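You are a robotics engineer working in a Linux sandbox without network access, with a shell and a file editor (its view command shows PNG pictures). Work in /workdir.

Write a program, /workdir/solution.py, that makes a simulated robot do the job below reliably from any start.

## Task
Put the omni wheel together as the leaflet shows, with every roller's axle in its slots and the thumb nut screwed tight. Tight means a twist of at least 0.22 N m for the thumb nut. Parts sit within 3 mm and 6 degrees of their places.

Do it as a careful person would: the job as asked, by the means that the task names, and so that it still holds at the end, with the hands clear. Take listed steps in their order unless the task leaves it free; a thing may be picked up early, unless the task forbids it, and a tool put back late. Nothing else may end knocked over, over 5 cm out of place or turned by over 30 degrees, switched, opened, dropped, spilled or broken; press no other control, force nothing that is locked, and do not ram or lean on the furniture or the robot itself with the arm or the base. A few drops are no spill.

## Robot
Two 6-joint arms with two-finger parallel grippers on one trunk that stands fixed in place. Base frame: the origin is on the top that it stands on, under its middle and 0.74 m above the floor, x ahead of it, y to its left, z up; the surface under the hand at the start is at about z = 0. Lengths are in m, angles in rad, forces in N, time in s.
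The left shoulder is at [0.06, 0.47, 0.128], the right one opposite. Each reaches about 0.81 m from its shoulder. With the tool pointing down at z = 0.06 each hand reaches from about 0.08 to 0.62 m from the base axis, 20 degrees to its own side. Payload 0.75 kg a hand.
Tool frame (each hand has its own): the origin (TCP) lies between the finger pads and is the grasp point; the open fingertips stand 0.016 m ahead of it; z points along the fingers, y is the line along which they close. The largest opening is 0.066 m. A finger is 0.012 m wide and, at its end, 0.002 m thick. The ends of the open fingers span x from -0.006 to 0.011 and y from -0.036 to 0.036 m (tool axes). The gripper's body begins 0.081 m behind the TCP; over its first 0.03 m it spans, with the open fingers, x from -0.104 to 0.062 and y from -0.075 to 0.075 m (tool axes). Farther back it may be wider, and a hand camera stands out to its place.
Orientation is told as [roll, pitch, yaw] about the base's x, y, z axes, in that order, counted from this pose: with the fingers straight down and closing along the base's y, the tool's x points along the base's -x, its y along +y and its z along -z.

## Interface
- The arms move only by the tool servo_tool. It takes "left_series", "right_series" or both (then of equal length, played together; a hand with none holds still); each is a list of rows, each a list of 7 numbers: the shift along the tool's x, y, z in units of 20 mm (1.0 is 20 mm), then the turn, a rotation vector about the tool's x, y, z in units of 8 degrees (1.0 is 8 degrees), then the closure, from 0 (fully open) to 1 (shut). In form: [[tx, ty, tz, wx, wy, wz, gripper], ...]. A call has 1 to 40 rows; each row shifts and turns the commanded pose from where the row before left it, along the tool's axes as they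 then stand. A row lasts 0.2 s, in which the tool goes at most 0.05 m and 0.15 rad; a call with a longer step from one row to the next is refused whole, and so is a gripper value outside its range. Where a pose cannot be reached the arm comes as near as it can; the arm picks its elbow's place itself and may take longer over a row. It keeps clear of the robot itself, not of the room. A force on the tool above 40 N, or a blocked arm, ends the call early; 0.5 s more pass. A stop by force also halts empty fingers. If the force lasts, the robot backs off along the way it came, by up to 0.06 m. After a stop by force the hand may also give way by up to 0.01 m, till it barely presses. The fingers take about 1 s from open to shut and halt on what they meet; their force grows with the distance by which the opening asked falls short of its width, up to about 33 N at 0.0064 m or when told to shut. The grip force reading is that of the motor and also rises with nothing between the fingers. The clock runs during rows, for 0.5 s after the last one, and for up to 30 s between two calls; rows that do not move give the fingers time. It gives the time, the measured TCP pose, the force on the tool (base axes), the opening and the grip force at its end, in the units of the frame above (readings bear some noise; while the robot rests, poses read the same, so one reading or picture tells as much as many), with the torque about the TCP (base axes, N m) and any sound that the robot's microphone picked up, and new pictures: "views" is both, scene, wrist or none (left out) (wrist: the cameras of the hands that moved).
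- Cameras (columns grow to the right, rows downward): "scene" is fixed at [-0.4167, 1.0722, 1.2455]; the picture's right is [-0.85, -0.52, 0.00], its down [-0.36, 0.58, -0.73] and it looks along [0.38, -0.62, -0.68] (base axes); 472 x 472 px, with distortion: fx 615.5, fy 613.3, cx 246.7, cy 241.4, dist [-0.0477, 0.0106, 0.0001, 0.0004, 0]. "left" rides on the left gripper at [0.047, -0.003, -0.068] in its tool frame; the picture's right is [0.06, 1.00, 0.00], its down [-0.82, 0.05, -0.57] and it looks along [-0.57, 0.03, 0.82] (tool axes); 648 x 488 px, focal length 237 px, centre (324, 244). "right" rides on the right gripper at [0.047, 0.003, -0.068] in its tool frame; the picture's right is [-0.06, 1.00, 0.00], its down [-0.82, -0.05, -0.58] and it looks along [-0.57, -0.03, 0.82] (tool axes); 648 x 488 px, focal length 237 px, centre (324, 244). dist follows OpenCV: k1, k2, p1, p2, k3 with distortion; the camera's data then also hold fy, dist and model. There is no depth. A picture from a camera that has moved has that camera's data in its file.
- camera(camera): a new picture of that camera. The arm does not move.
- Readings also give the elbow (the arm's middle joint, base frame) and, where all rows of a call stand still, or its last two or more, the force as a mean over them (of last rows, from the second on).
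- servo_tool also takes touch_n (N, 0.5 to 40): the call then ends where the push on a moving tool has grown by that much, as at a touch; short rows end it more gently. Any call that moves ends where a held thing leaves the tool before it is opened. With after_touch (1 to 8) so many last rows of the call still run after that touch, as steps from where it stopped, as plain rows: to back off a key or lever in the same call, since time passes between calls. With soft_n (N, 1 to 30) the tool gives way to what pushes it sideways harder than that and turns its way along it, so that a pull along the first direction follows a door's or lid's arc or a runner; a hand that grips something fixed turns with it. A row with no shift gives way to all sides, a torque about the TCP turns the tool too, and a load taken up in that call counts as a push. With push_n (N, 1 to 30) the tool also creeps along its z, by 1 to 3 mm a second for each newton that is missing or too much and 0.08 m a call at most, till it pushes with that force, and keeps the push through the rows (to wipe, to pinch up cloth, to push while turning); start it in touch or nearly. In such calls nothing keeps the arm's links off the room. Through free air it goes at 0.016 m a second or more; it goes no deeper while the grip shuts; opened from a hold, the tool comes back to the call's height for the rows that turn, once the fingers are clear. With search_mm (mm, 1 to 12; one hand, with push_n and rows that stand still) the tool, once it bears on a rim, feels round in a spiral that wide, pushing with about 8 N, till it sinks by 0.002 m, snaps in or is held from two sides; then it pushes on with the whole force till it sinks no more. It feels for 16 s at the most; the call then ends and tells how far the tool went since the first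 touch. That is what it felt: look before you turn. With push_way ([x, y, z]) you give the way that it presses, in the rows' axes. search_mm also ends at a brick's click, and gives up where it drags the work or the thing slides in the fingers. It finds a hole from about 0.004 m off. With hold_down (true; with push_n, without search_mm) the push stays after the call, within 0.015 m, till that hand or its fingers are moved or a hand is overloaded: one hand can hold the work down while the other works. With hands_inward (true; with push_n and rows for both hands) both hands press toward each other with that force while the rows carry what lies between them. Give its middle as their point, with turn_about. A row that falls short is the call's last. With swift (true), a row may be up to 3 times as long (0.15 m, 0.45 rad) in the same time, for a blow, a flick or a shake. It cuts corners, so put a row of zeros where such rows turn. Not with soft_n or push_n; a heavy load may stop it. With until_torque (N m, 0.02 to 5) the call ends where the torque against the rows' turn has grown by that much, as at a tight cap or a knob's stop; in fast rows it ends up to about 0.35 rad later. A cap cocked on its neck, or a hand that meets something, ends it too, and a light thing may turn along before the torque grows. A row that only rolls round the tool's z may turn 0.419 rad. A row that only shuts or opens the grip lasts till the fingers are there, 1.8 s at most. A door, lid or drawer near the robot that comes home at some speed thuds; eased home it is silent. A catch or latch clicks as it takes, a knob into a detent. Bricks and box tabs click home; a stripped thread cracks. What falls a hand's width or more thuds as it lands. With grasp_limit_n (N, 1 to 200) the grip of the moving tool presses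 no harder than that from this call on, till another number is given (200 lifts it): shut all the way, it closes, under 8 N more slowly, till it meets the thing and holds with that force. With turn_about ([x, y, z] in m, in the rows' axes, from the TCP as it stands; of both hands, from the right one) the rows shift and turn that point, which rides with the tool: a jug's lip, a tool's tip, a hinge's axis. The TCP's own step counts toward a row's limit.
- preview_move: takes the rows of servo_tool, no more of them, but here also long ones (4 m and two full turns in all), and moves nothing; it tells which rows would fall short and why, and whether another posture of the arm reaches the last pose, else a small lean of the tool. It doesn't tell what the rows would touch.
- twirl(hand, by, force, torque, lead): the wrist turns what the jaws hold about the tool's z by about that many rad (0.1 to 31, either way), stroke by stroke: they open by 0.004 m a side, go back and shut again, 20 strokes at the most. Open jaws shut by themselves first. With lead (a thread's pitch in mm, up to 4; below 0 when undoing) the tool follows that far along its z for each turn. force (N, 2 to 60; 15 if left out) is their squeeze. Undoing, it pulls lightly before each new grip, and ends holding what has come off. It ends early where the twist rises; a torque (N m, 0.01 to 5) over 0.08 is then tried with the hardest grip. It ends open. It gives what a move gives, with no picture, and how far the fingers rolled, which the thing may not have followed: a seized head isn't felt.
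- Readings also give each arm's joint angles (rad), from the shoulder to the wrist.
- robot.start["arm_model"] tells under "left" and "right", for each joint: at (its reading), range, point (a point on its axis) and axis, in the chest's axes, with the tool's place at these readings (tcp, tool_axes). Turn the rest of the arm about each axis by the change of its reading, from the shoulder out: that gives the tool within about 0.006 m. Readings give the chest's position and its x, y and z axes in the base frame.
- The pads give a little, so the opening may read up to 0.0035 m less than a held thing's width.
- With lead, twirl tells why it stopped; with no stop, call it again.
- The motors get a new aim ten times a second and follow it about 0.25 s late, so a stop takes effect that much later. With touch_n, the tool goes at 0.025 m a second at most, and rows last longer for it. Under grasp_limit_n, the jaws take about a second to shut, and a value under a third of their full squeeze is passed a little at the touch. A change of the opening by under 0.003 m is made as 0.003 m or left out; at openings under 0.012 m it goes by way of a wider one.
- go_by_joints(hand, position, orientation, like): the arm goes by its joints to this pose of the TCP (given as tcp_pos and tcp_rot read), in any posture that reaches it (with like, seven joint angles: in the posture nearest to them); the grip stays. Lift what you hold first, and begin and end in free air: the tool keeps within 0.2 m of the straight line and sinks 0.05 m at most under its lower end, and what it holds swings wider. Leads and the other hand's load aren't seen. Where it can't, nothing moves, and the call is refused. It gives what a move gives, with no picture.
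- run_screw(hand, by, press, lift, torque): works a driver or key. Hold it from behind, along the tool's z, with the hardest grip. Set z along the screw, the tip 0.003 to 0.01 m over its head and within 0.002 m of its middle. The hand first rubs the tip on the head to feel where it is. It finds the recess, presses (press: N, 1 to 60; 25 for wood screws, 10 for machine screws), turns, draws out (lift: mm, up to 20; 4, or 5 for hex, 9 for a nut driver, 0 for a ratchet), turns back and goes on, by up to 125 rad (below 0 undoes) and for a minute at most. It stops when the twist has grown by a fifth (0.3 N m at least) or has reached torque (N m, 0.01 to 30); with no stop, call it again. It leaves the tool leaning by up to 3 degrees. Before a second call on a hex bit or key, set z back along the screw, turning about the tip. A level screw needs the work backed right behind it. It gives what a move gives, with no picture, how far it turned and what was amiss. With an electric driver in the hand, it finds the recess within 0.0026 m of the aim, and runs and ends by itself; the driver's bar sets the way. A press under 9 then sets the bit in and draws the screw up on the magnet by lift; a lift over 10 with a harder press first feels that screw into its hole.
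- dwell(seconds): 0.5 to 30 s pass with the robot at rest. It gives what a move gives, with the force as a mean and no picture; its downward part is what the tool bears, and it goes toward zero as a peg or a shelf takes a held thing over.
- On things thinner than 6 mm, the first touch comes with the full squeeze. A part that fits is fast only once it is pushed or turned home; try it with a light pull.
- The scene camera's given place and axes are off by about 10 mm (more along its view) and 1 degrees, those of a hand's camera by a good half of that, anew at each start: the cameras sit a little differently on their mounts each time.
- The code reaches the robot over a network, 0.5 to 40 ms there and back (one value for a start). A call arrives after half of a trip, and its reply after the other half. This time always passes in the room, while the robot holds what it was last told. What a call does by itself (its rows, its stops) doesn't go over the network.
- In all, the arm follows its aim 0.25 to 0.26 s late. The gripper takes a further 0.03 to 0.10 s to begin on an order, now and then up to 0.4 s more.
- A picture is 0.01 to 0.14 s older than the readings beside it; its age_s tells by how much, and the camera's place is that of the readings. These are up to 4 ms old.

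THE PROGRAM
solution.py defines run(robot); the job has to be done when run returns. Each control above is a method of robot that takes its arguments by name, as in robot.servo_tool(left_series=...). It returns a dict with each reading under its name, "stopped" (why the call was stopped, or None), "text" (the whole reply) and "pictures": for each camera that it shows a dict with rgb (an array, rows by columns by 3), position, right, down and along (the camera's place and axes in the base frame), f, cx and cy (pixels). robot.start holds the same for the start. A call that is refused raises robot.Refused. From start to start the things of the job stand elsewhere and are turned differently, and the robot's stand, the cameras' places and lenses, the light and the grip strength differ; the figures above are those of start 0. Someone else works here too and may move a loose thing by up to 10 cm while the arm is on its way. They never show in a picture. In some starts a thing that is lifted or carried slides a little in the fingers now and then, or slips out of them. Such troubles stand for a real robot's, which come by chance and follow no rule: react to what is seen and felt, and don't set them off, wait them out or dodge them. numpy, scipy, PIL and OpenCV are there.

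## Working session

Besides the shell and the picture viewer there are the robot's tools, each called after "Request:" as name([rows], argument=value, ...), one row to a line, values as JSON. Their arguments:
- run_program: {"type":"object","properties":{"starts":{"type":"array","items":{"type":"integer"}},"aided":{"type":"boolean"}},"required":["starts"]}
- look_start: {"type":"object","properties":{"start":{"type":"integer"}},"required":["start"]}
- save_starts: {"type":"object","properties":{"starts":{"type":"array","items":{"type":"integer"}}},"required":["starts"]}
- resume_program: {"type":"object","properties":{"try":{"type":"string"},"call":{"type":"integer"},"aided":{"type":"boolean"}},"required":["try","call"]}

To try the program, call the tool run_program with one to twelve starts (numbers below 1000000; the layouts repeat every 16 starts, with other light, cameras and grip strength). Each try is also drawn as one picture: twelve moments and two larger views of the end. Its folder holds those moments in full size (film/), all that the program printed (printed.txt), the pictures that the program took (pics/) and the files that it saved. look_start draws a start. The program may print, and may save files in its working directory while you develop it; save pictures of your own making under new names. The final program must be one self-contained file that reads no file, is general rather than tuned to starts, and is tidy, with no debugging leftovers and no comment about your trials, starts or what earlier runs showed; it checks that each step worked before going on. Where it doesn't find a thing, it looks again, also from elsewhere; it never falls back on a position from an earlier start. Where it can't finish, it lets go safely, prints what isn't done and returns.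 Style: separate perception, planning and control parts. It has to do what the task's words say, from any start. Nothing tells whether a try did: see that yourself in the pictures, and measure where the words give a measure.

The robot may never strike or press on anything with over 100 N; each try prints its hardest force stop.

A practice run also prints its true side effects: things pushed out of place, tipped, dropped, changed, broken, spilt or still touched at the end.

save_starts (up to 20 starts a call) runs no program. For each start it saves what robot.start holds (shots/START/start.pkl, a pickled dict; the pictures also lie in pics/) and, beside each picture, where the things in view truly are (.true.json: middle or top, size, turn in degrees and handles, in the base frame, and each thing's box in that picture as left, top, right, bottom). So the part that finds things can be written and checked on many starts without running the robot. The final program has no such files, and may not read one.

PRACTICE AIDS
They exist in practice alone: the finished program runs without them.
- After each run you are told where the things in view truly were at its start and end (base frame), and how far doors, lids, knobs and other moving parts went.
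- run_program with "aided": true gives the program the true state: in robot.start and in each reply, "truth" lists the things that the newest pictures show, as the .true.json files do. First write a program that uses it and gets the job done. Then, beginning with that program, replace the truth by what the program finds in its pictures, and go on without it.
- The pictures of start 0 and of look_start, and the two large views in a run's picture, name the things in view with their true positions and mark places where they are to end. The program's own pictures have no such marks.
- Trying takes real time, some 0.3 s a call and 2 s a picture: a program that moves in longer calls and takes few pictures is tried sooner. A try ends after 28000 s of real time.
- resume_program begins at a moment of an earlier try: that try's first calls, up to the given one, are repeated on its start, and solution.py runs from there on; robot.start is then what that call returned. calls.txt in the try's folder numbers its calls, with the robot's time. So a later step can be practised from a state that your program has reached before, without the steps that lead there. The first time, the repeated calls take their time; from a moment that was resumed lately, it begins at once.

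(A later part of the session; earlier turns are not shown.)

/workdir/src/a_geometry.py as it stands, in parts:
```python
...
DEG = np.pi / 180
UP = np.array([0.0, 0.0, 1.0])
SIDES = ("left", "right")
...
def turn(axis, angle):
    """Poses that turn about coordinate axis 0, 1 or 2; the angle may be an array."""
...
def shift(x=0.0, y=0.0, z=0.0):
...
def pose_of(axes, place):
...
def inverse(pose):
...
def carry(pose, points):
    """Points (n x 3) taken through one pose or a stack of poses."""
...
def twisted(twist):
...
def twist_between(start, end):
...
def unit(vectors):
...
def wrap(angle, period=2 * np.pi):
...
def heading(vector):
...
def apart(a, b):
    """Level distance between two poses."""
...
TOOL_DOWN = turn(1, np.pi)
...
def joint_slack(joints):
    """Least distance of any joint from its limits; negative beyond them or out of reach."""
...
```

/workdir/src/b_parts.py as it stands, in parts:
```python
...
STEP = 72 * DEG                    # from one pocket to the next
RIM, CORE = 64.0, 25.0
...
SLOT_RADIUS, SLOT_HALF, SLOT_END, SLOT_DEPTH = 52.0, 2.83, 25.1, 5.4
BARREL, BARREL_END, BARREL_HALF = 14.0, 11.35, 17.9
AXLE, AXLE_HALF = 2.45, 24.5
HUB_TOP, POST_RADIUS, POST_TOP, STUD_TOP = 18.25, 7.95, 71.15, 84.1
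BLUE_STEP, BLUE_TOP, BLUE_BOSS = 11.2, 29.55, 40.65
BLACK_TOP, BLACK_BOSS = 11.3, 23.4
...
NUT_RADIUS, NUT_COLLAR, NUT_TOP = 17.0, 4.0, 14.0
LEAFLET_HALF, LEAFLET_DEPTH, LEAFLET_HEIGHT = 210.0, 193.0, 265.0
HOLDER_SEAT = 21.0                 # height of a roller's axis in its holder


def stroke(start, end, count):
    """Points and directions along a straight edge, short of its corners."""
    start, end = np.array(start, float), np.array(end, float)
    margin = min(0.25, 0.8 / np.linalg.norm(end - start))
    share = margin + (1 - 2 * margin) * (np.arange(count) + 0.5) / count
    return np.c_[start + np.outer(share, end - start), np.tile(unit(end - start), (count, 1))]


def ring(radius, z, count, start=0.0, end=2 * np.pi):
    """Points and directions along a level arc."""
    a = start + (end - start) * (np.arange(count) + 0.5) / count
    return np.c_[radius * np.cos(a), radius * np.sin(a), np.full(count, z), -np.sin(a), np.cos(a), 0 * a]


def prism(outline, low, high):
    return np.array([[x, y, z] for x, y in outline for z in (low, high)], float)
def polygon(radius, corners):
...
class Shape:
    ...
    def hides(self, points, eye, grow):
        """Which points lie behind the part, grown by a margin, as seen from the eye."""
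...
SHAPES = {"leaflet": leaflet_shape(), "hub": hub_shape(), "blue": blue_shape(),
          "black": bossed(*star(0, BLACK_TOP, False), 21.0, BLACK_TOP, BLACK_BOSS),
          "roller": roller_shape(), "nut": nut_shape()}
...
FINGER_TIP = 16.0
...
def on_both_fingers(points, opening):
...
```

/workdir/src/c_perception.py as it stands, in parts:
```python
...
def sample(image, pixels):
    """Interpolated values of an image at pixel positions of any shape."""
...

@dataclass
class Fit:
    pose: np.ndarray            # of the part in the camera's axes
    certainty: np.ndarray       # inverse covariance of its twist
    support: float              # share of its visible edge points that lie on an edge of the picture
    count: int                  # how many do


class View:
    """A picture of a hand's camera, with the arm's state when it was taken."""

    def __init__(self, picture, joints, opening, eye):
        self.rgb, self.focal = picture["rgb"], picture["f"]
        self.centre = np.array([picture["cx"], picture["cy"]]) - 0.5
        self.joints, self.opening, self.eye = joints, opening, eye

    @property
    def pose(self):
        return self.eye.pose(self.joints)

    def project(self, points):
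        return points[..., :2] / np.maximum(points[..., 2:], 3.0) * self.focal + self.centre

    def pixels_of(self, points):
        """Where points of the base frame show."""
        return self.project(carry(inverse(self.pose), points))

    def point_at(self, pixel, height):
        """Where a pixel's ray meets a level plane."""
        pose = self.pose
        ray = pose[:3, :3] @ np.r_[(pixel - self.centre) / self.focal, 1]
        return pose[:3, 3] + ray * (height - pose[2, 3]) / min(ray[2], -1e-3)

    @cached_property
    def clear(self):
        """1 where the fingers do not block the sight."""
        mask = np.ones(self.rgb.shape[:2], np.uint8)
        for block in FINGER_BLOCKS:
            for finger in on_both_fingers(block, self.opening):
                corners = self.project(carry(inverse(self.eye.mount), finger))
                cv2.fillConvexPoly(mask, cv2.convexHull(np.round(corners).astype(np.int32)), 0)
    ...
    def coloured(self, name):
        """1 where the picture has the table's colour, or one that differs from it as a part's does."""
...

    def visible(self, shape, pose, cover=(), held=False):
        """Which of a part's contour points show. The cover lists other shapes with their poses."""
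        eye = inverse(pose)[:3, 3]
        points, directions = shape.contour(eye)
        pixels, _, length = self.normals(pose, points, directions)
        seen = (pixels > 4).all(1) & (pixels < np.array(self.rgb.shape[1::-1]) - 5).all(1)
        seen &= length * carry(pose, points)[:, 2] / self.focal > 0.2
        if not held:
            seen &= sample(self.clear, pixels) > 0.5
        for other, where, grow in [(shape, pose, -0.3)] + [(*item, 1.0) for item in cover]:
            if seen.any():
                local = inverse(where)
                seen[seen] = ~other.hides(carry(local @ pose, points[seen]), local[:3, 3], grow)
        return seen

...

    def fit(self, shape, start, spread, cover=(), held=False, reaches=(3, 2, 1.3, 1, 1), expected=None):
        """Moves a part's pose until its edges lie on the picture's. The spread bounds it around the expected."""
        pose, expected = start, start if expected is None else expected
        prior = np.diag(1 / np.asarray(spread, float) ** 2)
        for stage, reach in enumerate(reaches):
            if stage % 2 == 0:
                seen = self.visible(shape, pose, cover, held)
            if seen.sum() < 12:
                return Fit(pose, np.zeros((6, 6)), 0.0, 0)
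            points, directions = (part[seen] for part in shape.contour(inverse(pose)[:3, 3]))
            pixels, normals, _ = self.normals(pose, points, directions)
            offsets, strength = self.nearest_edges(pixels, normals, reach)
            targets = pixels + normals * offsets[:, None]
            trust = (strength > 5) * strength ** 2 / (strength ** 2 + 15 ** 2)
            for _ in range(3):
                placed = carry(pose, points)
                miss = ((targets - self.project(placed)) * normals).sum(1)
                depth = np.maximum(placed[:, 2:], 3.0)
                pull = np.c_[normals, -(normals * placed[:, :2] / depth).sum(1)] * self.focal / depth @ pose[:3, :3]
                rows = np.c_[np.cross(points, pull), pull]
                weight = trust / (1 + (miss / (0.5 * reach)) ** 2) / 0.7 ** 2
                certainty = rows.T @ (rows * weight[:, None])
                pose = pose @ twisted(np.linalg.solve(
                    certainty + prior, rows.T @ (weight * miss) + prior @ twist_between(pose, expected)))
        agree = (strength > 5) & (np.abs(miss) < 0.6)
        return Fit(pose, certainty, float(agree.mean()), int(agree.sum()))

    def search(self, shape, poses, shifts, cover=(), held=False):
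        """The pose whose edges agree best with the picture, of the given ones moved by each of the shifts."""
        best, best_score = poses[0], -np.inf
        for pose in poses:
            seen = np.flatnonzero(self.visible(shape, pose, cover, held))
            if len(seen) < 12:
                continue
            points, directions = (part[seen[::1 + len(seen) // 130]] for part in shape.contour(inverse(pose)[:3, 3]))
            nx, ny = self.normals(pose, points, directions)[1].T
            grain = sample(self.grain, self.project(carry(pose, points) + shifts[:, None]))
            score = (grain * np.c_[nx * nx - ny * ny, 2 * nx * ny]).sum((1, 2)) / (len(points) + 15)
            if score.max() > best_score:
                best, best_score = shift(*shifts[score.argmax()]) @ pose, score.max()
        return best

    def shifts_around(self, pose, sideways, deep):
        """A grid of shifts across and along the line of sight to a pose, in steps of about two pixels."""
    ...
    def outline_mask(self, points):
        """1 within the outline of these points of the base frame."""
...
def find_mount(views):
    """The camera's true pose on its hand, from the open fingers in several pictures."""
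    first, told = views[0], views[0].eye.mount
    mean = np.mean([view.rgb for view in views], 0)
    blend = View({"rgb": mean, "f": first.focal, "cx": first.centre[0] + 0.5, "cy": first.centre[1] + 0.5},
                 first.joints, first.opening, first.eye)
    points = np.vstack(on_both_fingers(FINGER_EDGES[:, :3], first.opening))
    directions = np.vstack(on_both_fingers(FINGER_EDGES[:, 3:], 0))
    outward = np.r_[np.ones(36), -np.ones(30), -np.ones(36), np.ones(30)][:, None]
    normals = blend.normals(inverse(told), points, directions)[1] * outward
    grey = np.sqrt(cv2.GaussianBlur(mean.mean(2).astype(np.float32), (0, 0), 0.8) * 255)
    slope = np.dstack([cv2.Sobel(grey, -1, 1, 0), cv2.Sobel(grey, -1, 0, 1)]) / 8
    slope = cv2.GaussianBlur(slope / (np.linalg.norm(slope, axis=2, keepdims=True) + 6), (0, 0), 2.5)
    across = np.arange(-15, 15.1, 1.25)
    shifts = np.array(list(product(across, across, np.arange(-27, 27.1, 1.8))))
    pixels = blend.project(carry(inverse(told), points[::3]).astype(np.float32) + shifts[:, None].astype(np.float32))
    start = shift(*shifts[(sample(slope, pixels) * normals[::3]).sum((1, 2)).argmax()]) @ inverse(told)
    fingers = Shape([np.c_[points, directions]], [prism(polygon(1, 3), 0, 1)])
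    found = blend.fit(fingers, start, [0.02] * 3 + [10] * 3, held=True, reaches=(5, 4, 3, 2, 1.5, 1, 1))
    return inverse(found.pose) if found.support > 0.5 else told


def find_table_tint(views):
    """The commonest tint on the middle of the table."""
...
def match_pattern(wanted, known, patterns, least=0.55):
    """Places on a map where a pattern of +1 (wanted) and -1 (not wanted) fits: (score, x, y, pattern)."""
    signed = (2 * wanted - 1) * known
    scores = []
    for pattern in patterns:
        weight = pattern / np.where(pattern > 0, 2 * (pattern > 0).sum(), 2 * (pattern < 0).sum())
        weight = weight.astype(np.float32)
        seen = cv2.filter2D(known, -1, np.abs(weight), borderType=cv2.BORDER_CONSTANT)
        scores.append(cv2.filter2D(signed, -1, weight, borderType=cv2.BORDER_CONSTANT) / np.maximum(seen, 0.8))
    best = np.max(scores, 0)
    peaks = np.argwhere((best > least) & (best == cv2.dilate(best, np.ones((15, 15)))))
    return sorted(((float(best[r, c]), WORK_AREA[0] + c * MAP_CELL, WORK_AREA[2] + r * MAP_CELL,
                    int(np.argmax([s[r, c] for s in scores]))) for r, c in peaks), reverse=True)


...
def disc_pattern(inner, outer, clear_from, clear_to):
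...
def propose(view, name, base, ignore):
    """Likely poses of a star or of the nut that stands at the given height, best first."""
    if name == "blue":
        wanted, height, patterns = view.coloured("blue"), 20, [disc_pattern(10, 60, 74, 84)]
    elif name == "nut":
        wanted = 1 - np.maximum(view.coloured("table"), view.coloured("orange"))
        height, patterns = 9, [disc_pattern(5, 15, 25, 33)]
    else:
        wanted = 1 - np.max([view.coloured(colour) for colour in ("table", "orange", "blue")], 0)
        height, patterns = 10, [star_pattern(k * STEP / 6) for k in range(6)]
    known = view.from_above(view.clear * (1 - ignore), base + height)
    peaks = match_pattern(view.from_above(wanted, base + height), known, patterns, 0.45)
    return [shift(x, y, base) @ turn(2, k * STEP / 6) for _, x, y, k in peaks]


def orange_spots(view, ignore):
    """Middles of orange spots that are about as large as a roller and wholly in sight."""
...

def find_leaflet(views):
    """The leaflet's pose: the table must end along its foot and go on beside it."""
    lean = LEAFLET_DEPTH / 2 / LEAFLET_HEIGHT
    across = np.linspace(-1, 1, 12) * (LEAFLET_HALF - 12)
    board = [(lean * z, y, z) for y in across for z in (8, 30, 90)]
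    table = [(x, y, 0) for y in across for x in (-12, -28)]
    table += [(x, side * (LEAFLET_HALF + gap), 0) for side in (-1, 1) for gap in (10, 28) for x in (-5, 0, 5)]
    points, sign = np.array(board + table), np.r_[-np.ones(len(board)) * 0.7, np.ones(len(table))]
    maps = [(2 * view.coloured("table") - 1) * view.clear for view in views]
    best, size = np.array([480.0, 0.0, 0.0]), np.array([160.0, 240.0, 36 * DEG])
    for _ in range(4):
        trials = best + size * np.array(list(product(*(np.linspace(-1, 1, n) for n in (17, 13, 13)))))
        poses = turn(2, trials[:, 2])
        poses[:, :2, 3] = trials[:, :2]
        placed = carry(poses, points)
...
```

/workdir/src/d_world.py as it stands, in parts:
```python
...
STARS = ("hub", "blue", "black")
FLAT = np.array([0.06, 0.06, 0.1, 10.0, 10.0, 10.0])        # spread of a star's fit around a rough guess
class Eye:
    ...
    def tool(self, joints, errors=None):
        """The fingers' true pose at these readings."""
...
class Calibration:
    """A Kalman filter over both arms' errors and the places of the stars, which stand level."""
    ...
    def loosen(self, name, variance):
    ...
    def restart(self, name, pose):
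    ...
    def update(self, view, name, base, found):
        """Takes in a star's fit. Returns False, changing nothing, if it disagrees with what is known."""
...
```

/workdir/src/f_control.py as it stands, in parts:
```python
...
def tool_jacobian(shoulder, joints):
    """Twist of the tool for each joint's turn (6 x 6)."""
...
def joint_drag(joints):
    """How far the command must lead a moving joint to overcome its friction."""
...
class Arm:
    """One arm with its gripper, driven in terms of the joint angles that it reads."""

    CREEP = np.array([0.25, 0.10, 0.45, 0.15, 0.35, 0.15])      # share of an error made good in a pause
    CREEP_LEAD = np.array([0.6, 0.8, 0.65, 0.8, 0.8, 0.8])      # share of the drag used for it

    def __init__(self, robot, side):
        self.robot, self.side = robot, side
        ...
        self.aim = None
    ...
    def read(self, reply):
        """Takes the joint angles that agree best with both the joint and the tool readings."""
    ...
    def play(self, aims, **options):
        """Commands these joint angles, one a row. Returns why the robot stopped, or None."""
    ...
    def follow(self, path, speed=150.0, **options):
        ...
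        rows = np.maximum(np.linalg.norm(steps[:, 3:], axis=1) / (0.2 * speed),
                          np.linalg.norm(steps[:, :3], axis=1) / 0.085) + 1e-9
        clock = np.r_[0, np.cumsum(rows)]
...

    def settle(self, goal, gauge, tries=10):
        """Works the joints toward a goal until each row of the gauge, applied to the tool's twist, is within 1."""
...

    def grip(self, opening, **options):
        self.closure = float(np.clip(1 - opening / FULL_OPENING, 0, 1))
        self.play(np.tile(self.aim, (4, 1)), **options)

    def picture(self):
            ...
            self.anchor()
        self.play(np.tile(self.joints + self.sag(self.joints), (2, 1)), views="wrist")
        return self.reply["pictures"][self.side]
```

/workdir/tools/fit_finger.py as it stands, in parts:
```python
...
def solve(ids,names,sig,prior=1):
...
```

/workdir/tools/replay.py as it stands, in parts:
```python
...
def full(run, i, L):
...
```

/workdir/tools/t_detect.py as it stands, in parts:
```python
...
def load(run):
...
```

```bash
cd /workdir; python3 - <<'E'
import re
p='src/c_perception.py'; s=open(p).read()
s=s.replace('''    def visible(self, shape, pose, cover=(), held=False):''','''    def visible(self, shape, pose, cover=(), masked=True):''')
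s=s.replace('''        if not held:
''','''        if masked:
''')
s=s.replace('''cover=(), held=False, reaches=(3, 2, 1.3, 1, 1), expected=None):
        """Moves a part's pose until its edges lie on the picture's. The spread bounds it around the expected."""
        pose, expected = start, start if expected is None else expected
        prior = np.diag(1 / np.asarray(spread, float) ** 2)''','''cover=(), masked=True, reaches=(3, 2, 1.3, 1, 1)):
        """Moves a part's pose until its edges lie on the picture's. The spread bounds it around the start."""
        pose, prior = start, np.diag(1 / np.asarray(spread, float) ** 2)''')
s=s.replace("self.visible(shape, pose, cover, held)\n            if seen.sum()","self.visible(shape, pose, cover, masked)\n            if seen.sum()")
s=s.replace("twist_between(pose, expected)","twist_between(pose, start)")
s=s.replace("def search(self, shape, poses, shifts, cover=(), held=False):","def search(self, shape, poses, shifts, cover=()):").replace("self.visible(shape, pose, cover, held))","self.visible(shape, pose, cover))")
s=s.replace("held=True, reaches=(5","masked=False, reaches=(5")
s=s.replace('''    peaks = np.argwhere((best > least) & (best == cv2.dilate(best, np.ones((15, 15)))))''','''    smooth = cv2.GaussianBlur(best, (0, 0), 1.0) + best
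    peaks = np.argwhere((best > least) & (smooth == cv2.dilate(smooth, np.ones((15, 15)))))''')
s=s.replace('''        wanted, height, patterns = view.coloured("blue"), 20, [disc_pattern(10, 60, 74, 84)]''','''        wanted = np.maximum(view.coloured("blue"), view.coloured("orange"))
        height, patterns = 20, [disc_pattern(10, 60, 74, 84)]''')
open(p,'w').write(s)

p='src/b_parts.py'; s=open(p).read()
s=s.replace('''HOLDER_SEAT = 21.0                 # height of a roller's axis in its holder
''','''HOLDER_SEAT = 21.0                 # height of a roller's axis in its holder
SLOTTED_TOP = {"hub": HUB_TOP, "blue": BLUE_TOP}
HEIGHT = {"hub": HUB_TOP, "blue": BLUE_BOSS, "black": BLACK_BOSS, "nut": NUT_TOP}
ON_HUB = {"hub": np.eye(4), "blue": shift(z=HUB_TOP) @ turn(2, STEP / 2),
          "black": shift(z=HUB_TOP + BLUE_TOP) @ turn(2, STEP / 2), "nut": shift(z=POST_TOP)}
LYING = turn(1, np.pi / 2)         # from a roller's site, whose x is along the axle and whose z is up


def seat(name, pocket):
    """A roller's site in a slotted star's own axes; its y points to the post."""
    return turn(2, pocket * STEP) @ shift(SLOT_RADIUS, 0, SLOTTED_TOP[name] - SLOT_DEPTH + AXLE) @ turn(2, np.pi / 2)


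def site_of(roller):
    axle = roller[:3, 2]
    across = unit(np.cross(UP, axle))
    return pose_of(np.c_[axle, across, np.cross(axle, across)], roller[:3, 3])
''')
open(p,'w').write(s)

p='src/d_world.py'; s=open(p).read()
s=s.rstrip()+'''


@dataclass
class Load:
    """A part in a hand, with its pose in the tool's axes."""
    name: str
    pose: np.ndarray


class World:
    """What is known of the table: the leaflet, the loose parts and the wheel as it grows."""

    def __init__(self, eyes):
        self.calibration = Calibration(eyes)
        self.leaflet = None
        self.nut = None
        self.rollers = []                   # sites of the loose ones
        self.holder_seats = []
        self.placed = set()                 # stars whose place is known
        self.stack = ["hub"]                # what is on the wheel, from the bottom
        self.filled = {"hub": set(), "blue": set()}

    # ---- the wheel

    @property
    def top(self):
        return [name for name in self.stack if name in STARS][-1]

    def base(self, name):
        return ON_HUB[name][2, 3] if name in self.stack else 0.0

    def pose(self, name):
        return self.nut if name == "nut" else self.calibration.pose(name, self.base(name))

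    def hub_under(self, top_pose):
        return top_pose @ inverse(ON_HUB[self.top])

    @property
    def wheel(self):
        return self.hub_under(self.pose(self.top))

    def wheel_parts(self, hub, but=None):
        """Shapes and poses of what is on a hub."""
        parts = [(SHAPES[name], hub @ ON_HUB[name]) for name in self.stack if name != but]
        return parts + [(SHAPES["roller"], hub @ ON_HUB[name] @ seat(name, pocket) @ LYING)
                        for name, pockets in self.filled.items() for pocket in pockets if (name, pocket) != but]

    def touched(self, name):
        self.calibration.loosen(name, np.array([3.0, 3.0, 4 * DEG]) ** 2)

    def add_plate(self, name):
        pose = self.wheel @ ON_HUB[name]
        self.placed.discard(self.top)
        self.stack.append(name)
        self.calibration.restart(name, pose)
        self.placed.add(name)

    def pillars(self, holders=True):
        """Upright cylinders that cover everything but the leaflet: rows of x, y, radius and height."""
        rows = [(0, 0, 55, 900)] + [(*site[:2, 3], 25, site[2, 3] + BARREL) for site in self.rollers]
        rows += [(*place, 38, 24) for place in self.holder_seats if holders]
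        for name in self.placed:
            pose = self.pose(name)
            rows.append((*pose[:2, 3], RIM + 2, pose[2, 3] + HEIGHT[name] + 11 * (name == "hub")))
        if self.top in self.placed:
            rows.append((*self.wheel[:2, 3], POST_RADIUS, STUD_TOP))
        if self.nut is not None:
            rows.append((*self.nut[:2, 3], NUT_RADIUS, self.nut[2, 3] + NUT_TOP))
        return np.array(rows, float)

    # ---- parts that are about where they should be

    def sight_star(self, view, name, load=None, stray=8.0):
        """A star's pose as this picture shows it, or None."""
        shape, guess = SHAPES[name], inverse(view.pose) @ self.pose(name)
        in_hand = [(SHAPES[load.name], inverse(view.eye.mount) @ load.pose)] if load else []

        def cover(pose):
            return in_hand + (self.wheel_parts(self.hub_under(pose), but=name) if name in self.stack else [])

        turned = guess @ turn(2, np.array([0, -5, 5, -10, 10]) * DEG)
        start = view.search(shape, turned, view.shifts_around(guess, stray, stray), cover(guess))
        found = view.fit(shape, start, FLAT, cover(start))
        note("star", name, found)
        if found.support < 0.66 or found.count < 70:
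            return None
        if not self.calibration.update(view, name, self.base(name), found):
            self.calibration.loosen(name, np.array([10.0, 10.0, 10 * DEG]) ** 2)
            note("moved", name)
            if not self.calibration.update(view, name, self.base(name), found):
                note("rejected", name)
                return None
        return view.pose @ found.pose

    def sight_roller(self, view, site, cover=(), stray=12.0, swings=(0, -8, 8, -16, 16)):
        """The site of a roller near the given one as this picture shows it, or None."""
        camera = inverse(view.pose)
        cover = [(shape, camera @ pose) for shape, pose in cover]
        turned = camera @ site @ turn(2, np.array(swings) * DEG) @ LYING
        start = view.search(SHAPES["roller"], turned, view.shifts_around(turned[0], stray, stray), cover)
        found = view.fit(SHAPES["roller"], start, [0.12, 0.12, 0.01, 8, 8, 8], cover)
        note("roller", "", found)
        if found.support < 0.6 or found.count < 25 or orange_share(view, found.pose, cover) < 0.6:
            return None
        return site_of(view.pose @ found.pose)

    def sight_nut(self, view, pose, stray=12.0):
        turned = inverse(view.pose) @ pose @ turn(2, np.array([0, 10, 20]) * DEG)
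        start = view.search(SHAPES["nut"], turned, view.shifts_around(turned[0], stray, stray))
        found = view.fit(SHAPES["nut"], start, [0.03, 0.03, 0.2, 10, 10, 10])
        note("nut", "", found)
        return view.pose @ found.pose if found.support > 0.68 and found.count > 35 else None

    def sight_load(self, view, load):
        """The pose in the tool's axes of a part in the hand, or None."""
        shape, camera = SHAPES[load.name], inverse(view.eye.mount)
        pivot = shift(2, 0, 9)
        swung = camera @ pivot @ turn(1, np.array([0, -5, 5, -11, 11, -18, 18]) * DEG) @ inverse(pivot) @ load.pose
        if load.name in STARS:
            swung = np.concatenate([swung[:3] @ turn(2, angle * DEG) for angle in (0, -5, 5)] + [swung[3:]])
        start = view.search(shape, swung, view.shifts_around(swung[0], 5, 5))
        found = view.fit(shape, start, [0.1, 0.1, 0.01 if load.name == "roller" else 0.1, 5, 5, 5])
        note("load", load.name, found)
        return view.eye.mount @ found.pose if found.support > 0.6 and found.count > 25 else None

    # ---- parts that may be anywhere

    def masked_out(self, view, wheel=False):
        """1 where the picture shows the leaflet or, if asked, the wheel."""
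        mask = view.outline_mask(carry(self.leaflet, [
            (x, y, z) for x, z in ((-6, 0), (LEAFLET_DEPTH / 2, LEAFLET_HEIGHT), (LEAFLET_DEPTH, 0))
            for y in (-LEAFLET_HALF - 6, LEAFLET_HALF + 6)]))
        if wheel and self.top in self.placed:
            height = self.base(self.top) + HEIGHT[self.top]
            mask = np.maximum(mask, view.outline_mask(carry(self.wheel, prism(polygon(RIM + 4, 15), 0, height))))
        return mask

    def locate_star(self, views, name):
        shape, base, best, best_support = SHAPES[name], self.base(name), None, 0.74
        angles = np.arange(8) * STEP / 8 if name == "blue" else np.array([0, -6, 6]) * DEG
        for view in views:
            for guess in propose(view, name, base, self.masked_out(view))[:3]:
                turned = inverse(view.pose) @ guess @ turn(2, angles)
                start = view.search(shape, turned, view.shifts_around(turned[0], 12, 20))
                cover = self.wheel_parts(self.hub_under(start), but=name) if name in self.stack[1:] else []
                found = view.fit(shape, start, FLAT, cover)
                if found.support > best_support and found.count > 150:
                    best, best_support = view.pose @ found.pose, found.support
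        self.placed.discard(name)
        if best is not None:
            self.calibration.restart(name, best)
            if sum(self.sight_star(view, name, stray=35.0) is not None for view in views):
                self.placed.add(name)

    def locate_nut(self, views):
        self.nut, nearest = None, np.inf
        for view in views:
            for guess in propose(view, "nut", 0.0, self.masked_out(view, wheel=True))[:3]:
                pose = self.sight_nut(view, guess)
                if pose is None or any(apart(pose, self.pose(name)) < RIM for name in self.placed):
                    continue
                distance = np.linalg.norm(pose[:3, 3] - view.pose[:3, 3])
                if abs(pose[2, 3]) < 0.05 * distance and distance < nearest:
                    middle = view.point_at(view.pixels_of(carry(pose, [[0, 0, 9]]))[0], 9)
                    self.nut, nearest = shift(*middle[:2]) @ turn(2, heading(pose[:, 0])), distance

    def locate_rollers(self, views):
        spots = [(view, view.point_at(pixel, HOLDER_SEAT))
                 for view in views for pixel in orange_spots(view, self.masked_out(view, wheel=True))]
        self.rollers = []
        for view, point in sorted(spots, key=lambda spot: np.linalg.norm(spot[1] - spot[0].pose[:3, 3])):
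            if all(apart(shift(*point), site) > 24 for site in self.rollers):
                site = self.sight_roller(view, shift(*point), stray=4.0, swings=np.arange(0, 180, 15))
                if site is not None:
                    middle = view.point_at(view.pixels_of(site[None, :3, 3])[0], HOLDER_SEAT)
                    self.rollers.append(shift(*middle) @ turn(2, heading(site[:, 0])))
        self.holder_seats += [site[:2, 3] for site in self.rollers
                              if all(np.linalg.norm(site[:2, 3] - place) > 20 for place in self.holder_seats)]

    def survey(self, views, in_hand=()):
        """Finds all that is loose or on top of the wheel. Returns the names of what it misses."""
        stars = [name for name in STARS if (name == self.top or name not in self.stack) and name not in in_hand]
        if self.leaflet is None:
            self.leaflet = find_leaflet(views)
        for name in stars:
            self.locate_star(views, name)
        self.leaflet = find_leaflet(views)
        self.locate_rollers(views)
        missing = [name for name in stars if name not in self.placed]
        if "nut" not in self.stack and "nut" not in in_hand:
            self.locate_nut(views)
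            missing += ["nut"] * (self.nut is None)
        needed = 10 - sum(map(len, self.filled.values())) - list(in_hand).count("roller")
        return missing + ["roller"] * (needed - len(self.rollers))
'''
open(p,'w').write(s)

p='src/c_perception.py'; s=open(p).read()
s=s.replace('''def find_leaflet(views):''','''def orange_share(view, roller, cover=()):
    """How much of the open sight to a roller, given in the camera's axes, is orange."""
    points = carry(roller, [(x, y, z) for x, y in polygon(7, 4) for z in (-12, -6, 0, 6, 12)])
    towards = points - unit(points) * BARREL
    seen = sample(view.clear, view.project(points)) > 0.5
    for shape, pose in cover:
        seen &= ~shape.hides(carry(inverse(pose), towards), inverse(pose)[:3, 3], 0.0)
    return float(sample(view.coloured("orange"), view.project(points[seen])).mean()) if seen.sum() > 3 else 0.0


def find_leaflet(views):''')
open(p,'w').write(s)
E
cat > tools/t_survey.py <<'E'
from t_detect import *
import t_detect
def note(*a): pass
t_detect.note=note
TN={'hub':'wheel hub','blue':'blue hub plate','black':'black hub plate','nut':'thumb nut'}
for run in sorted(glob.glob('/workdir/runs/009*')+glob.glob('/workdir/runs/010*')):
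    eyes,V,truth=load(run); t=time.time()
    for s in SIDES:
        eyes[s].mount=find_mount(V[s]); eyes[s].table_tint=find_table_tint(V[s])
    A=V['left']+V['right']; w=World(list(eyes.values())); miss=w.survey(A); print(run[-8:],miss,'%.1f s'%(time.time()-t),end=' ')
    for n in TN:
        T=[t for t in truth if t['name']==TN[n]][0]
        if n in w.placed or (n=='nut' and w.nut is not None): p=w.pose(n); print(n,(p[:2,3]-1000*np.array(T['centre'][:2])).round(0),round(wrap(heading(p[:,0])-T['yaw']*DEG,STEP/2)/DEG,1),end=' ')
    R=[t for t in truth if t['name']=='roller']; e=[]
    for r in w.rollers:
        T=min(R,key=lambda t:np.linalg.norm(1000*np.array(t['centre'][:2])-r[:2,3])); e.append((np.linalg.norm(1000*np.array(T['centre'][:2])-r[:2,3]),wrap(heading(r[:,0])-T['yaw']*DEG-np.pi/2,np.pi)/DEG))
    print('\n   rollers',np.round(e,0).T.tolist(),'leaflet',w.leaflet[:2,3].round(0),round(heading(w.leaflet[:,0])/DEG,1),[(round(t['centre'][0]*1000-96.5),t['centre'][1]*1000,t['yaw']+90) for t in truth if 'leaf' in t['name']])
E
cd tools; python3 t_survey.py
```

```text
9_start6 [] 4.3 s hub [-5. -4.] 0.4 blue [-6. -2.] -0.3 black [-3. -3.] 0.3 nut [-5. -3.] -8.0 
   rollers [[7.0, 6.0, 6.0, 6.0, 6.0, 5.0, 6.0, 5.0, 5.0, 6.0], [-1.0, -1.0, 1.0, -2.0, 1.0, 1.0, 1.0, 2.0, 3.0, 4.0]] leaflet [394.  10.] -1.3 [(392, 20.0, 1.0)]
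0_start1 [] 6.0 s hub [-3.  2.] 0.6 blue [-5.  1.] 0.2 black [-3. -1.] -0.3 nut [-4.  1.] -0.0 
   rollers [[5.0, 4.0, 5.0, 6.0, 4.0, 4.0, 5.0, 5.0, 3.0, 7.0], [1.0, -1.0, -2.0, 0.0, 1.0, -2.0, 2.0, 2.0, 8.0, -0.0]] leaflet [510.  46.] -2.8 [(510, 34.0, -1.0)]
_start10 [] 5.4 s hub [-0.  3.] -0.2 blue [-1.  2.] 0.8 black [4. 2.] 0.5 nut [1. 2.] 6.8 
   rollers [[3.0, 3.0, 3.0, 2.0, 3.0, 3.0, 2.0, 2.0, 2.0, 3.0], [-3.0, -1.0, -2.0, 0.0, 1.0, -1.0, 2.0, -4.0, 2.0, -3.0]] leaflet [ 529. -103.] 1.1 [(518, -107.0, 0.0)]
_start13 [] 4.6 s hub [3. 1.] 0.2 blue [3. 3.] 0.2 black [2. 3.] -0.1 nut [2. 2.] 1.8 
   rollers [[3.0, 2.0, 2.0, 4.0, 2.0, 4.0, 3.0, 2.0, 3.0, 3.0], [4.0, 2.0, 2.0, 2.0, 2.0, 1.0, -2.0, 1.0, 0.0, -2.0]] leaflet [518.  21.] 1.5 [(512, 21.0, 2.0)]
_start14 [] 6.3 s hub [ 4. -2.] -0.2 blue [ 2. -1.] 0.2 black [2. 0.] 0.5 nut [ 3. -1.] 12.4 
   rollers [[3.0, 3.0, 3.0, 3.0, 3.0, 4.0, 3.0, 4.0, 1.0, 2.0], [-0.0, -1.0, -2.0, -0.0, 2.0, -0.0, 2.0, 2.0, -1.0, 4.0]] leaflet [503.  -6.] 4.6 []
0_start4 [] 6.6 s hub [2. 2.] 0.1 blue [3. 1.] -0.5 black [2. 0.] -0.1 nut [3. 2.] 1.9 
   rollers [[4.0, 4.0, 4.0, 3.0, 4.0, 3.0, 3.0, 3.0, 3.0, 2.0], [-2.0, 3.0, -1.0, 2.0, 2.0, 1.0, 0.0, 1.0, -0.0, 4.0]] leaflet [499. -33.] 4.4 [(490, -23.0, 2.0)]
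0_start9 [] 6.0 s hub [-7.  4.] 0.8 blue [-5. -5.] -0.7 black [-5.  3.] 0.9 nut [-8. -6.] -16.0 
   rollers [[9.0, 7.0, 8.0, 8.0, 10.0, 7.0, 8.0, 8.0, 9.0, 8.0], [-0.0, 1.0, -2.0, 1.0, 2.0, -0.0, 0.0, 5.0, 0.0, -0.0]] leaflet [511.  77.] 0.4 [(510, 84.0, -1.0)]
```

```bash
cd /workdir; cat > src/e_planning.py <<'E'


# ======================================================================================
# Planning
# ======================================================================================

PAD_MIDDLE = 2.0                   # where the finger pads lie along the tool's x
HOVER = 40.0                       # how far above a part the hand stops to look
ROLLER_LEANS = np.array([12, 20, 28]) * DEG
BODY = np.array([*product(np.linspace(-104, 62, 6), np.linspace(-75, 75, 5), (-81, -111)),
                 *product((45, 70), (-25, 25), (-56, -75)), *prism(polygon(50, 6), -160, -230)])
FINGER = np.array([(x, y, z) for z, y, span in ((16, 1.4, (-2.5, 7.6)), (2, 7.7, (-7.5, 10.4)), (-12, 14, (-12.5, 13)),
                                                (-25, 19.8, (-17.2, 15.7)), (-40, 29, (-23, 24)), (-58, 36, (-32, 26)))
                   for x in np.linspace(*span, 3)])
OUTLINES = {"roller": prism(polygon(BARREL, 6), -AXLE_HALF, AXLE_HALF), "nut": prism(polygon(NUT_RADIUS, 6), 0, 14),
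            **{name: np.vstack([prism(polygon(radius, 12), 0, 20) for radius in (RIM, 44, 22)]) for name in STARS}}
OPENINGS = {"roller": 44.0, "blue": 52.0, "black": 64.0, "nut": 56.0}


def grips(name):
    """Tool poses, in a part's own axes, in which it can be held, and how much each is disliked."""
    if name == "roller":
        tilts = np.array([0, -14, 14, -28, 28]) * DEG
        return inverse(LYING) @ turn(1, tilts) @ TOOL_DOWN @ shift(-PAD_MIDDLE, 0, -8), 1.2 * tilts ** 2
    if name == "nut":
        return (shift(z=FINGER_TIP + 3) @ turn(2, 15 * DEG) @ TOOL_DOWN)[None], np.zeros(1)
    spins, tilts = np.array(list(product(np.arange(4) * STEP / 4, np.array([0, -10, 10, -20, 20]) * DEG))).T
    tips = {"blue": BLUE_TOP, "black": BLACK_TOP}[name] + 2.0 + 5 * np.abs(tilts)
    grasp = turn(2, spins) @ turn(1, tilts) @ TOOL_DOWN @ shift(-PAD_MIDDLE, 0, -FINGER_TIP)
    grasp[:, 2, 3] += tips
    return grasp, 6 * tilts ** 2


def like_poses(name, pose, seated=False):
    """The poses of a part that look the same as this one (a site, for a roller), and how much each is disliked."""
    if name != "roller":
        count = 12 if name == "nut" else 5
        return pose @ turn(2, np.arange(count) * 2 * np.pi / count), np.zeros(count)
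    leans = ROLLER_LEANS if seated else np.array([0, -12, 12, -24, 24]) * DEG
    leaning = pose @ turn(0, leans)
    return np.concatenate([leaning, leaning @ turn(2, np.pi)]) @ LYING, np.tile(0.8 * leans ** 2, 2)


def gap_to(points, pillars):
    """Least distance of each set of points (... x n x 3) from the pillars."""
    level = np.hypot(points[..., :1] - pillars[:, 0], points[..., 1:2] - pillars[:, 1]) - pillars[:, 2]
    return np.maximum(level, points[..., 2:] - pillars[:, 3]).min((-1, -2), initial=500.0)


@dataclass
class Transfer:
    """One arm's way to carry a part: its pose where it lies, where it goes, and the tool's pose on it."""
    side: str
    source: np.ndarray
    target: np.ndarray
    grip: np.ndarray
    cost: float


class Planner:
    def __init__(self, world, eyes):
        self.world, self.eyes = world, eyes

    def gap_to_leaflet(self, points):
        faces = SHAPES["leaflet"].faces
        return (carry(inverse(self.world.leaflet), points) @ faces[:, :3].T + faces[:, 3]).max(-1).min(-1)

    def body_room(self, tools):
        points = carry(tools, BODY)
        return np.minimum.reduce([gap_to(points, self.world.pillars() + [0, 0, 10, 0]),
                                  self.gap_to_leaflet(points), points[..., 2].min(-1)])

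    def finger_room(self, tools, opening, pillars, load=None):
        points = np.vstack([*on_both_fingers(FINGER, opening), *([carry(load.pose, OUTLINES[load.name])] if load else [])])
        points = carry(tools, points)
        return np.minimum(gap_to(points, pillars), self.gap_to_leaflet(points))

    def strain(self, side, tools, name, place):
        """How awkward these tool poses are for working on a part at a place; infinite if they won't do."""
        pillars = self.world.pillars(holders=name != "roller")
        pillars = pillars[np.hypot(*(pillars[:, :2] - place[:2, 3]).T) > pillars[:, 2] - 2]
        raised = shift(z=HOVER + 50 * (name != "roller")) @ tools
        slack = np.minimum(*(joint_slack(self.eyes[side].joints(poses)) for poses in (tools, raised)))
        cost, able = np.full(slack.shape, np.inf), slack > 0.03
        if able.any():
            body = self.body_room(tools[able])
            fingers = self.finger_room(tools[able], OPENINGS[name], pillars)
            cost[able] = np.where((body > 5) & (fingers > 0), 1.5 * np.exp(-slack[able] / 0.25)
                                  + 3 * np.exp(-body / 12) + 0.5 * np.exp(-fingers / 3), np.inf)
        return cost

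    def options(self, side, name, pose, seated=False, grip=None):
        """For every grip (rows) and like pose (columns): the cost of working there and the wrist's roll."""
        poses, dislike = like_poses(name, pose, seated)
        tools = poses[None] @ (grips(name)[0] if grip is None else grip[None])[:, None]
        return poses, self.strain(side, tools, name, pose) + dislike, np.nan_to_num(self.eyes[side].joints(tools)[..., 5])

    @staticmethod
    def combine(side, name, source, target):
        (sources, picking, roll_from), (targets, placing, roll_to) = source, target
        choices, dislike = grips(name)
        cost = (picking[:, :, None] + placing[:, None] + dislike[:, None, None]
                + 0.03 * np.abs(roll_from[:, :, None] - roll_to[:, None]))
        grip, first, second = np.unravel_index(cost.argmin(), cost.shape)
        return Transfer(side, sources[first], targets[second], choices[grip], float(cost.min()))

    def transfer(self, name, source, target, seated=False, sides=SIDES):
        """The least awkward way to carry a part; its cost is infinite if there is none."""
        return min((self.combine(side, name, self.options(side, name, source), self.options(side, name, target, seated))
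                    for side in sides), key=lambda way: way.cost)

    def next_roller(self, last_side):
        """Shares out the loose rollers among the empty pockets. Returns the next roller, pocket and transfer."""
        world = self.world
        pockets = [(name, pocket) for name, filled in world.filled.items() for pocket in range(5) if pocket not in filled]
        sources = [{side: self.options(side, "roller", site) for side in SIDES} for site in world.rollers]
        targets = [{side: self.options(side, "roller", world.wheel @ ON_HUB[name] @ seat(name, pocket), True)
                    for side in SIDES} for name, pocket in pockets]
        ways = [[min((self.combine(side, "roller", source[side], target[side]) for side in SIDES),
                     key=lambda way: way.cost) for target in targets] for source in sources]
        costs = np.minimum([[way.cost for way in row] for row in ways], 20) + [50 * (name != world.top) for name, _ in pockets]
        due = [(r, p) for r, p in zip(*linear_sum_assignment(costs)) if pockets[p][0] == world.top]
        r, p = min(due, key=lambda pair: costs[pair] + (ways[pair[0]][pair[1]].side != last_side))
        return r, pockets[p][1], ways[r][p]

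    def destination(self, side, load, pose, seated=False, joints=None):
        """Of the poses like the given one, the one to which this arm best takes what it holds, or None."""
        poses, cost, roll = self.options(side, load.name, pose, seated, inverse(load.pose))
        cost = cost[0] + 0.03 * np.abs(roll[0] - joints[5])
        return poses[cost.argmin()] if np.isfinite(cost.min()) else None

    def free_spots(self, name):
        """Places on the table where a part has room, the roomiest near the middle first."""
        radius = RIM if name in STARS else 25.0
        spots = np.array(list(product(np.arange(110, 420, 20.0), np.arange(-300, 301, 20.0), [0.0])))
        room = np.minimum(gap_to(spots[:, None], self.world.pillars()), self.gap_to_leaflet(spots[:, None]) - 50) - radius
        order = np.argsort(np.linalg.norm(spots - [220, 0, 0], axis=1) - 4 * np.minimum(room, 40))
        return [shift(*spots[k, :2], BARREL * (name == "roller")) for k in order if room[k] > 12]

    def line(self, side, tools):
        """Joint angles along straight lines through these tool poses, or None if they leave the arm's reach."""
        way = [tools[0]]
        for start, end in zip(tools, tools[1:]):
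            swing = Rotation.from_matrix(start[:3, :3].T @ end[:3, :3]).as_rotvec()
            step = end[:3, 3] - start[:3, 3]
            for share in np.linspace(0, 1, 2 + int(np.linalg.norm(step) / 15 + np.linalg.norm(swing) / 0.15))[1:]:
                way.append(shift(*share * step) @ start @ twisted(np.r_[share * swing, 0, 0, 0]))
        joints = self.eyes[side].joints(np.array(way))
        return joints if joint_slack(joints).min() > -0.06 else None

    def route(self, side, joints, goal, opening, load=None):
        """Joint angles along a way to a tool pose that keeps off everything, or None."""
        eye, pillars = self.eyes[side], self.world.pillars()
        start, best, least = eye.tool(joints), None, np.inf
        for level, inward in product((0, 100, 140, 190, 250), (0, 70, 150)):
            rise, fall = (self.line(side, [tool, shift(z=max(level - tool[2, 3], 0)) @ tool]) for tool in (start, goal))
            if rise is None or fall is None:
                continue
            middle = (rise[-1] + fall[-1]) / 2
            if inward:
                middle = eye.joints(shift(-inward, 0, 0.2 * inward) @ eye.tool(middle))
                if joint_slack(middle) < 0:
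                    continue
            path = np.vstack([rise[:-1], np.linspace(rise[-1], middle, 14)[:-1], np.linspace(middle, fall[-1], 14), fall[-2::-1]])
            tools = eye.tool(path)
            room = np.minimum(self.body_room(tools), self.finger_room(tools, opening, pillars, load))
            gone = np.r_[0, np.cumsum(np.linalg.norm(np.diff(tools[:, :2, 3], axis=0), axis=1))]
            wanted = np.minimum(25, np.minimum(room[0] + gone / 2, room[-1] + (gone[-1] - gone) / 2))
            length = np.linalg.norm(np.diff(tools[:, :3, 3], axis=0), axis=1).sum()
            cost = length + 60 * np.max(wanted - room)
            if cost < least and np.all(room > np.minimum(wanted - 6, 6)):
                best, least = path, cost
        return best
E
python3 - <<'E'
p='/workdir/src/f_control.py'; s=open(p).read()
a=s.index('    def settle('); b=s.index('    def grip(')
s=s[:a]+'''    def settle(self, goal, gauge, tries=8):
        """Nudges waist, shoulder and elbow until each row of the gauge, applied to the tool's miss, is within 1."""
        rows = gauge @ tool_jacobian(self.shoulder, goal)[3:]
        drag, sag, stuck = joint_drag(goal), self.sag(goal), np.zeros(6)
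        for _ in range(tries):
            miss = rows @ (goal - self.joints)
            if np.abs(miss).max() < 1:
                break
            step = np.r_[np.linalg.solve(rows[:, :3].T @ rows[:, :3] + np.eye(3) / 0.004 ** 2, rows[:, :3].T @ miss), 0, 0, 0]
            way = np.sign(step) * (np.abs(rows * step).max(0) > 0.35)
            lead, before = self.aim - self.joints - sag, self.joints
            pushing = np.maximum(way * lead, 0.7 * drag) + np.maximum(np.abs(step), 0.0006) * (0.9 + 0.5 * stuck)
            lead = np.where(way != 0, way * np.minimum(pushing, 2 * drag + 0.004 + np.abs(step)),
                            np.clip(lead, -0.4 * drag, 0.4 * drag))
            if self.play(np.tile(self.joints + sag + lead, (2, 1))):
                return False
            stuck = (stuck + 1) * (way != 0) * (way * (self.joints - before) < 0.2 * np.abs(step))
        return bool(np.abs(rows @ (goal - self.joints)).max() < 1)

    def eased(self):
        """A command close to the last one that urges no joint on."""
        rest, drag = self.joints + self.sag(self.joints), joint_drag(self.joints)
        return rest + np.clip(self.aim - rest, -0.3 * drag, 0.3 * drag)

'''+s[b:]
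s=s.replace('''        self.play(np.tile(self.aim, (4, 1)), **options)''','''        self.play(np.tile(self.aim, (2, 1)), **options)''')
s=s.replace('''        self.play(np.tile(self.joints + self.sag(self.joints), (2, 1)), views="wrist")''','''        self.play(self.eased()[None], views="wrist")''')
s=s.replace('''    CREEP = np.array([0.25, 0.10, 0.45, 0.15, 0.35, 0.15])      # share of an error made good in a pause
    CREEP_LEAD = np.array([0.6, 0.8, 0.65, 0.8, 0.8, 0.8])      # share of the drag used for it

''','')
s=s.replace("/ 0.085)","/ 0.11)")
open(p,'w').write(s)
E
cat > tools/t_plan.py <<'E'
import sys,time,pickle,json,glob
for f in 'a_geometry b_parts c_perception d_world e_planning f_control'.split(): exec(compile(open(f'/workdir/src/{f}.py').read(),f,'exec'))
np.set_printoptions(precision=2,suppress=True,linewidth=200)
def note(*a): pass
class R: pass
def setup(k):
    r=R(); r.start=pickle.load(open(f'/workdir/shots/{k}/start.pkl','rb')); arms={s:Arm(r,s) for s in SIDES}; eyes={s:Eye(arms[s],r.start['pictures'][s]) for s in SIDES}
    T={}
    for f in glob.glob(f'/workdir/shots/{k}/pics/*.true.json'):
        j=json.load(open(f)); j=j if isinstance(j,list) else j.get('things',j)
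        for t in j: T[t['name'],tuple(t['centre'])]=t
    w=World(list(eyes.values())); w.leaflet=shift(500,0)
    for (n,c),t in T.items():
        p=shift(c[0]*1000,c[1]*1000)@turn(2,t['yaw']*DEG)
        if n=='roller': pass
        elif n=='roller holder':
            for i in range(-2,3): w.rollers.append(p@shift(0,58.1*i,21))
        elif n=='thumb nut': w.nut=p
        elif 'leaf' in n: w.leaflet=p@turn(2,np.pi/2)@shift(-96.5)
        else:
            m={'wheel hub':'hub','blue hub plate':'blue','black hub plate':'black'}[n]; w.calibration.restart(m,p@turn(2,STEP/2*(m=='blue'))); w.placed.add(m)
    w.holder_seats=[s[:2,3] for s in w.rollers]
    return w,eyes,arms
if __name__=='__main__':
  for k in range(16):
    w,eyes,arms=setup(k); P=Planner(w,eyes); t=time.time(); out=''; side=None; bad=0
    def rt(way,name):
        global bad
        up=shift(z=HOVER+50*(name!='roller')); a=way.source@way.grip; b=way.target@way.grip
        r=P.route(way.side,eyes[way.side].joints(up@a),up@b,30,Load(name,inverse(way.grip)))
        return '' if r is not None else '!'
    if len(w.rollers)<10 or w.nut is None or len(w.placed)<3: print(k,'incomplete',len(w.rollers),w.placed,w.nut is None)
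    for plate in ('blue','black'):
        for i in range(5):
            if not w.rollers: break
            r,p,way=P.next_roller(side); side=way.side; w.rollers.pop(r); out+=f' {side[0]}{way.cost:.1f}'+(rt(way,'roller') if way.cost<99 else ''); w.filled[w.top].add(p)
        if plate in w.placed:
            way=P.transfer(plate,w.pose(plate),w.wheel@ON_HUB[plate]); w.placed.discard(plate); out+=f' [{way.side[0]}{way.cost:.1f}'+(rt(way,plate) if way.cost<99 else '')+']'
        w.add_plate(plate)
    if w.nut is not None: way=P.transfer('nut',w.nut,w.wheel@ON_HUB['nut']); out+=f' nut {way.side[0]}{way.cost:.1f}'
    print(k,out,'%.0fs'%(time.time()-t))
E
cd tools; head -c 400 ../shots/0/pics/000_scene.true.json; echo; python3 t_plan.py
```

```text
{"time_s": 0.0, "things": [{"name": "wheel hub", "centre": [0.317, -0.014, 0.042], "size": [0.125, 0.128, 0.084], "yaw": -173.0, "tilt": 0, "foot_top_z": [0.0, 0.084], "box": [208, 215, 248, 252]}, {"name": "blue hub plate", "centre": [0.287, 0.349, 0.021], "size": [0.128, 0.128, 0.041], "yaw": 148.0, "tilt": 0, "foot_top_z": [0.0, 0.041], "box": [134, 298, 184, 345]}, {"name": "black hub plate", 
0  l1.0 l1.0 r1.0 r1.3 r1.7 [l0.6] r0.7 r0.6 l0.6 l0.7 l1.0 [r0.6] nut r0.5 1s
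1  r0.9 r0.9 l0.9 l0.9 l1.1 [l0.4] l0.6 l0.5 l1.1 r0.7 r0.9 [r1.3] nut linf 1s
2  l0.8 l1.0 l1.1 r0.8 r0.9 [l0.4] r0.6 r0.7 r0.8 l0.4 l0.6 [r1.5!] nut linf 1s
3 incomplete 5 {'hub', 'blue', 'black'} False
3  r1.1 r1.1 r1.2 r1.1 l2.0! [l0.4] [r0.7] nut r0.9 0s
4  r1.0 r1.1 l1.1 linf linf [l0.6] l0.5 l0.9 r0.6 r1.7 l1.8 [r1.3] nut linf 1s
5  l1.0 l1.1 r1.1 r1.0 r1.2 [l0.6] r0.6 r0.8 l0.6 l0.7 l1.1 [r0.7] nut linf 2s
6 incomplete 5 {'hub', 'blue', 'black'} False
6  r1.0 r1.3 l1.9 l2.3 linf [l0.6] [r1.6!] nut l1.5 1s
7 incomplete 5 {'hub', 'blue', 'black'} False
7  r0.9 r1.1 l1.4 l1.5 linf [l0.5] [r0.7] nut linf 1s
8  r0.8 r1.1 r1.8 l1.2 l1.5 [l0.7] l0.6 l0.5 l1.0 r0.8 r0.9 [r0.6] nut r0.7 1s
9  l1.0 l1.1 l1.2 r0.9 r2.4 [l0.4] r1.4 l0.6 l0.9 l0.9 l1.7 [r1.5] nut l0.4 1s
10  r1.0 r1.0 r1.5! l1.0 r2.0 [linf] r0.9 r0.9 r1.1 l0.9 l1.0 [r0.5] nut r0.6 1s
11  r0.9 r1.0 l0.9 l3.4 linf [l0.5] l0.5 l0.7 r0.5 r0.8 linf [r0.7] nut r1.1 1s
12  r0.9 r1.1 l0.9 l1.0 linf [l0.4] l0.8 l0.8 r0.5 r1.0 l2.8 [r0.5] nut r1.2 1s
13  r0.9 r0.9 r1.3 l1.5 l1.9 [l0.8] l0.7 l0.6 l1.1 r0.7 r0.9 [r0.6] nut r1.2 1s
14  r0.9 r1.5 l0.9 l1.1 l1.7 [l0.6] l0.7 l0.9 r0.7 r0.6 r1.5 [r0.7] nut linf 1s
15  r0.9 r1.0 l1.0 l1.5 r1.5 [l0.7] r0.9 r0.8 l0.6 l0.7 l1.0 [r0.6] nut r0.7 1s
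```

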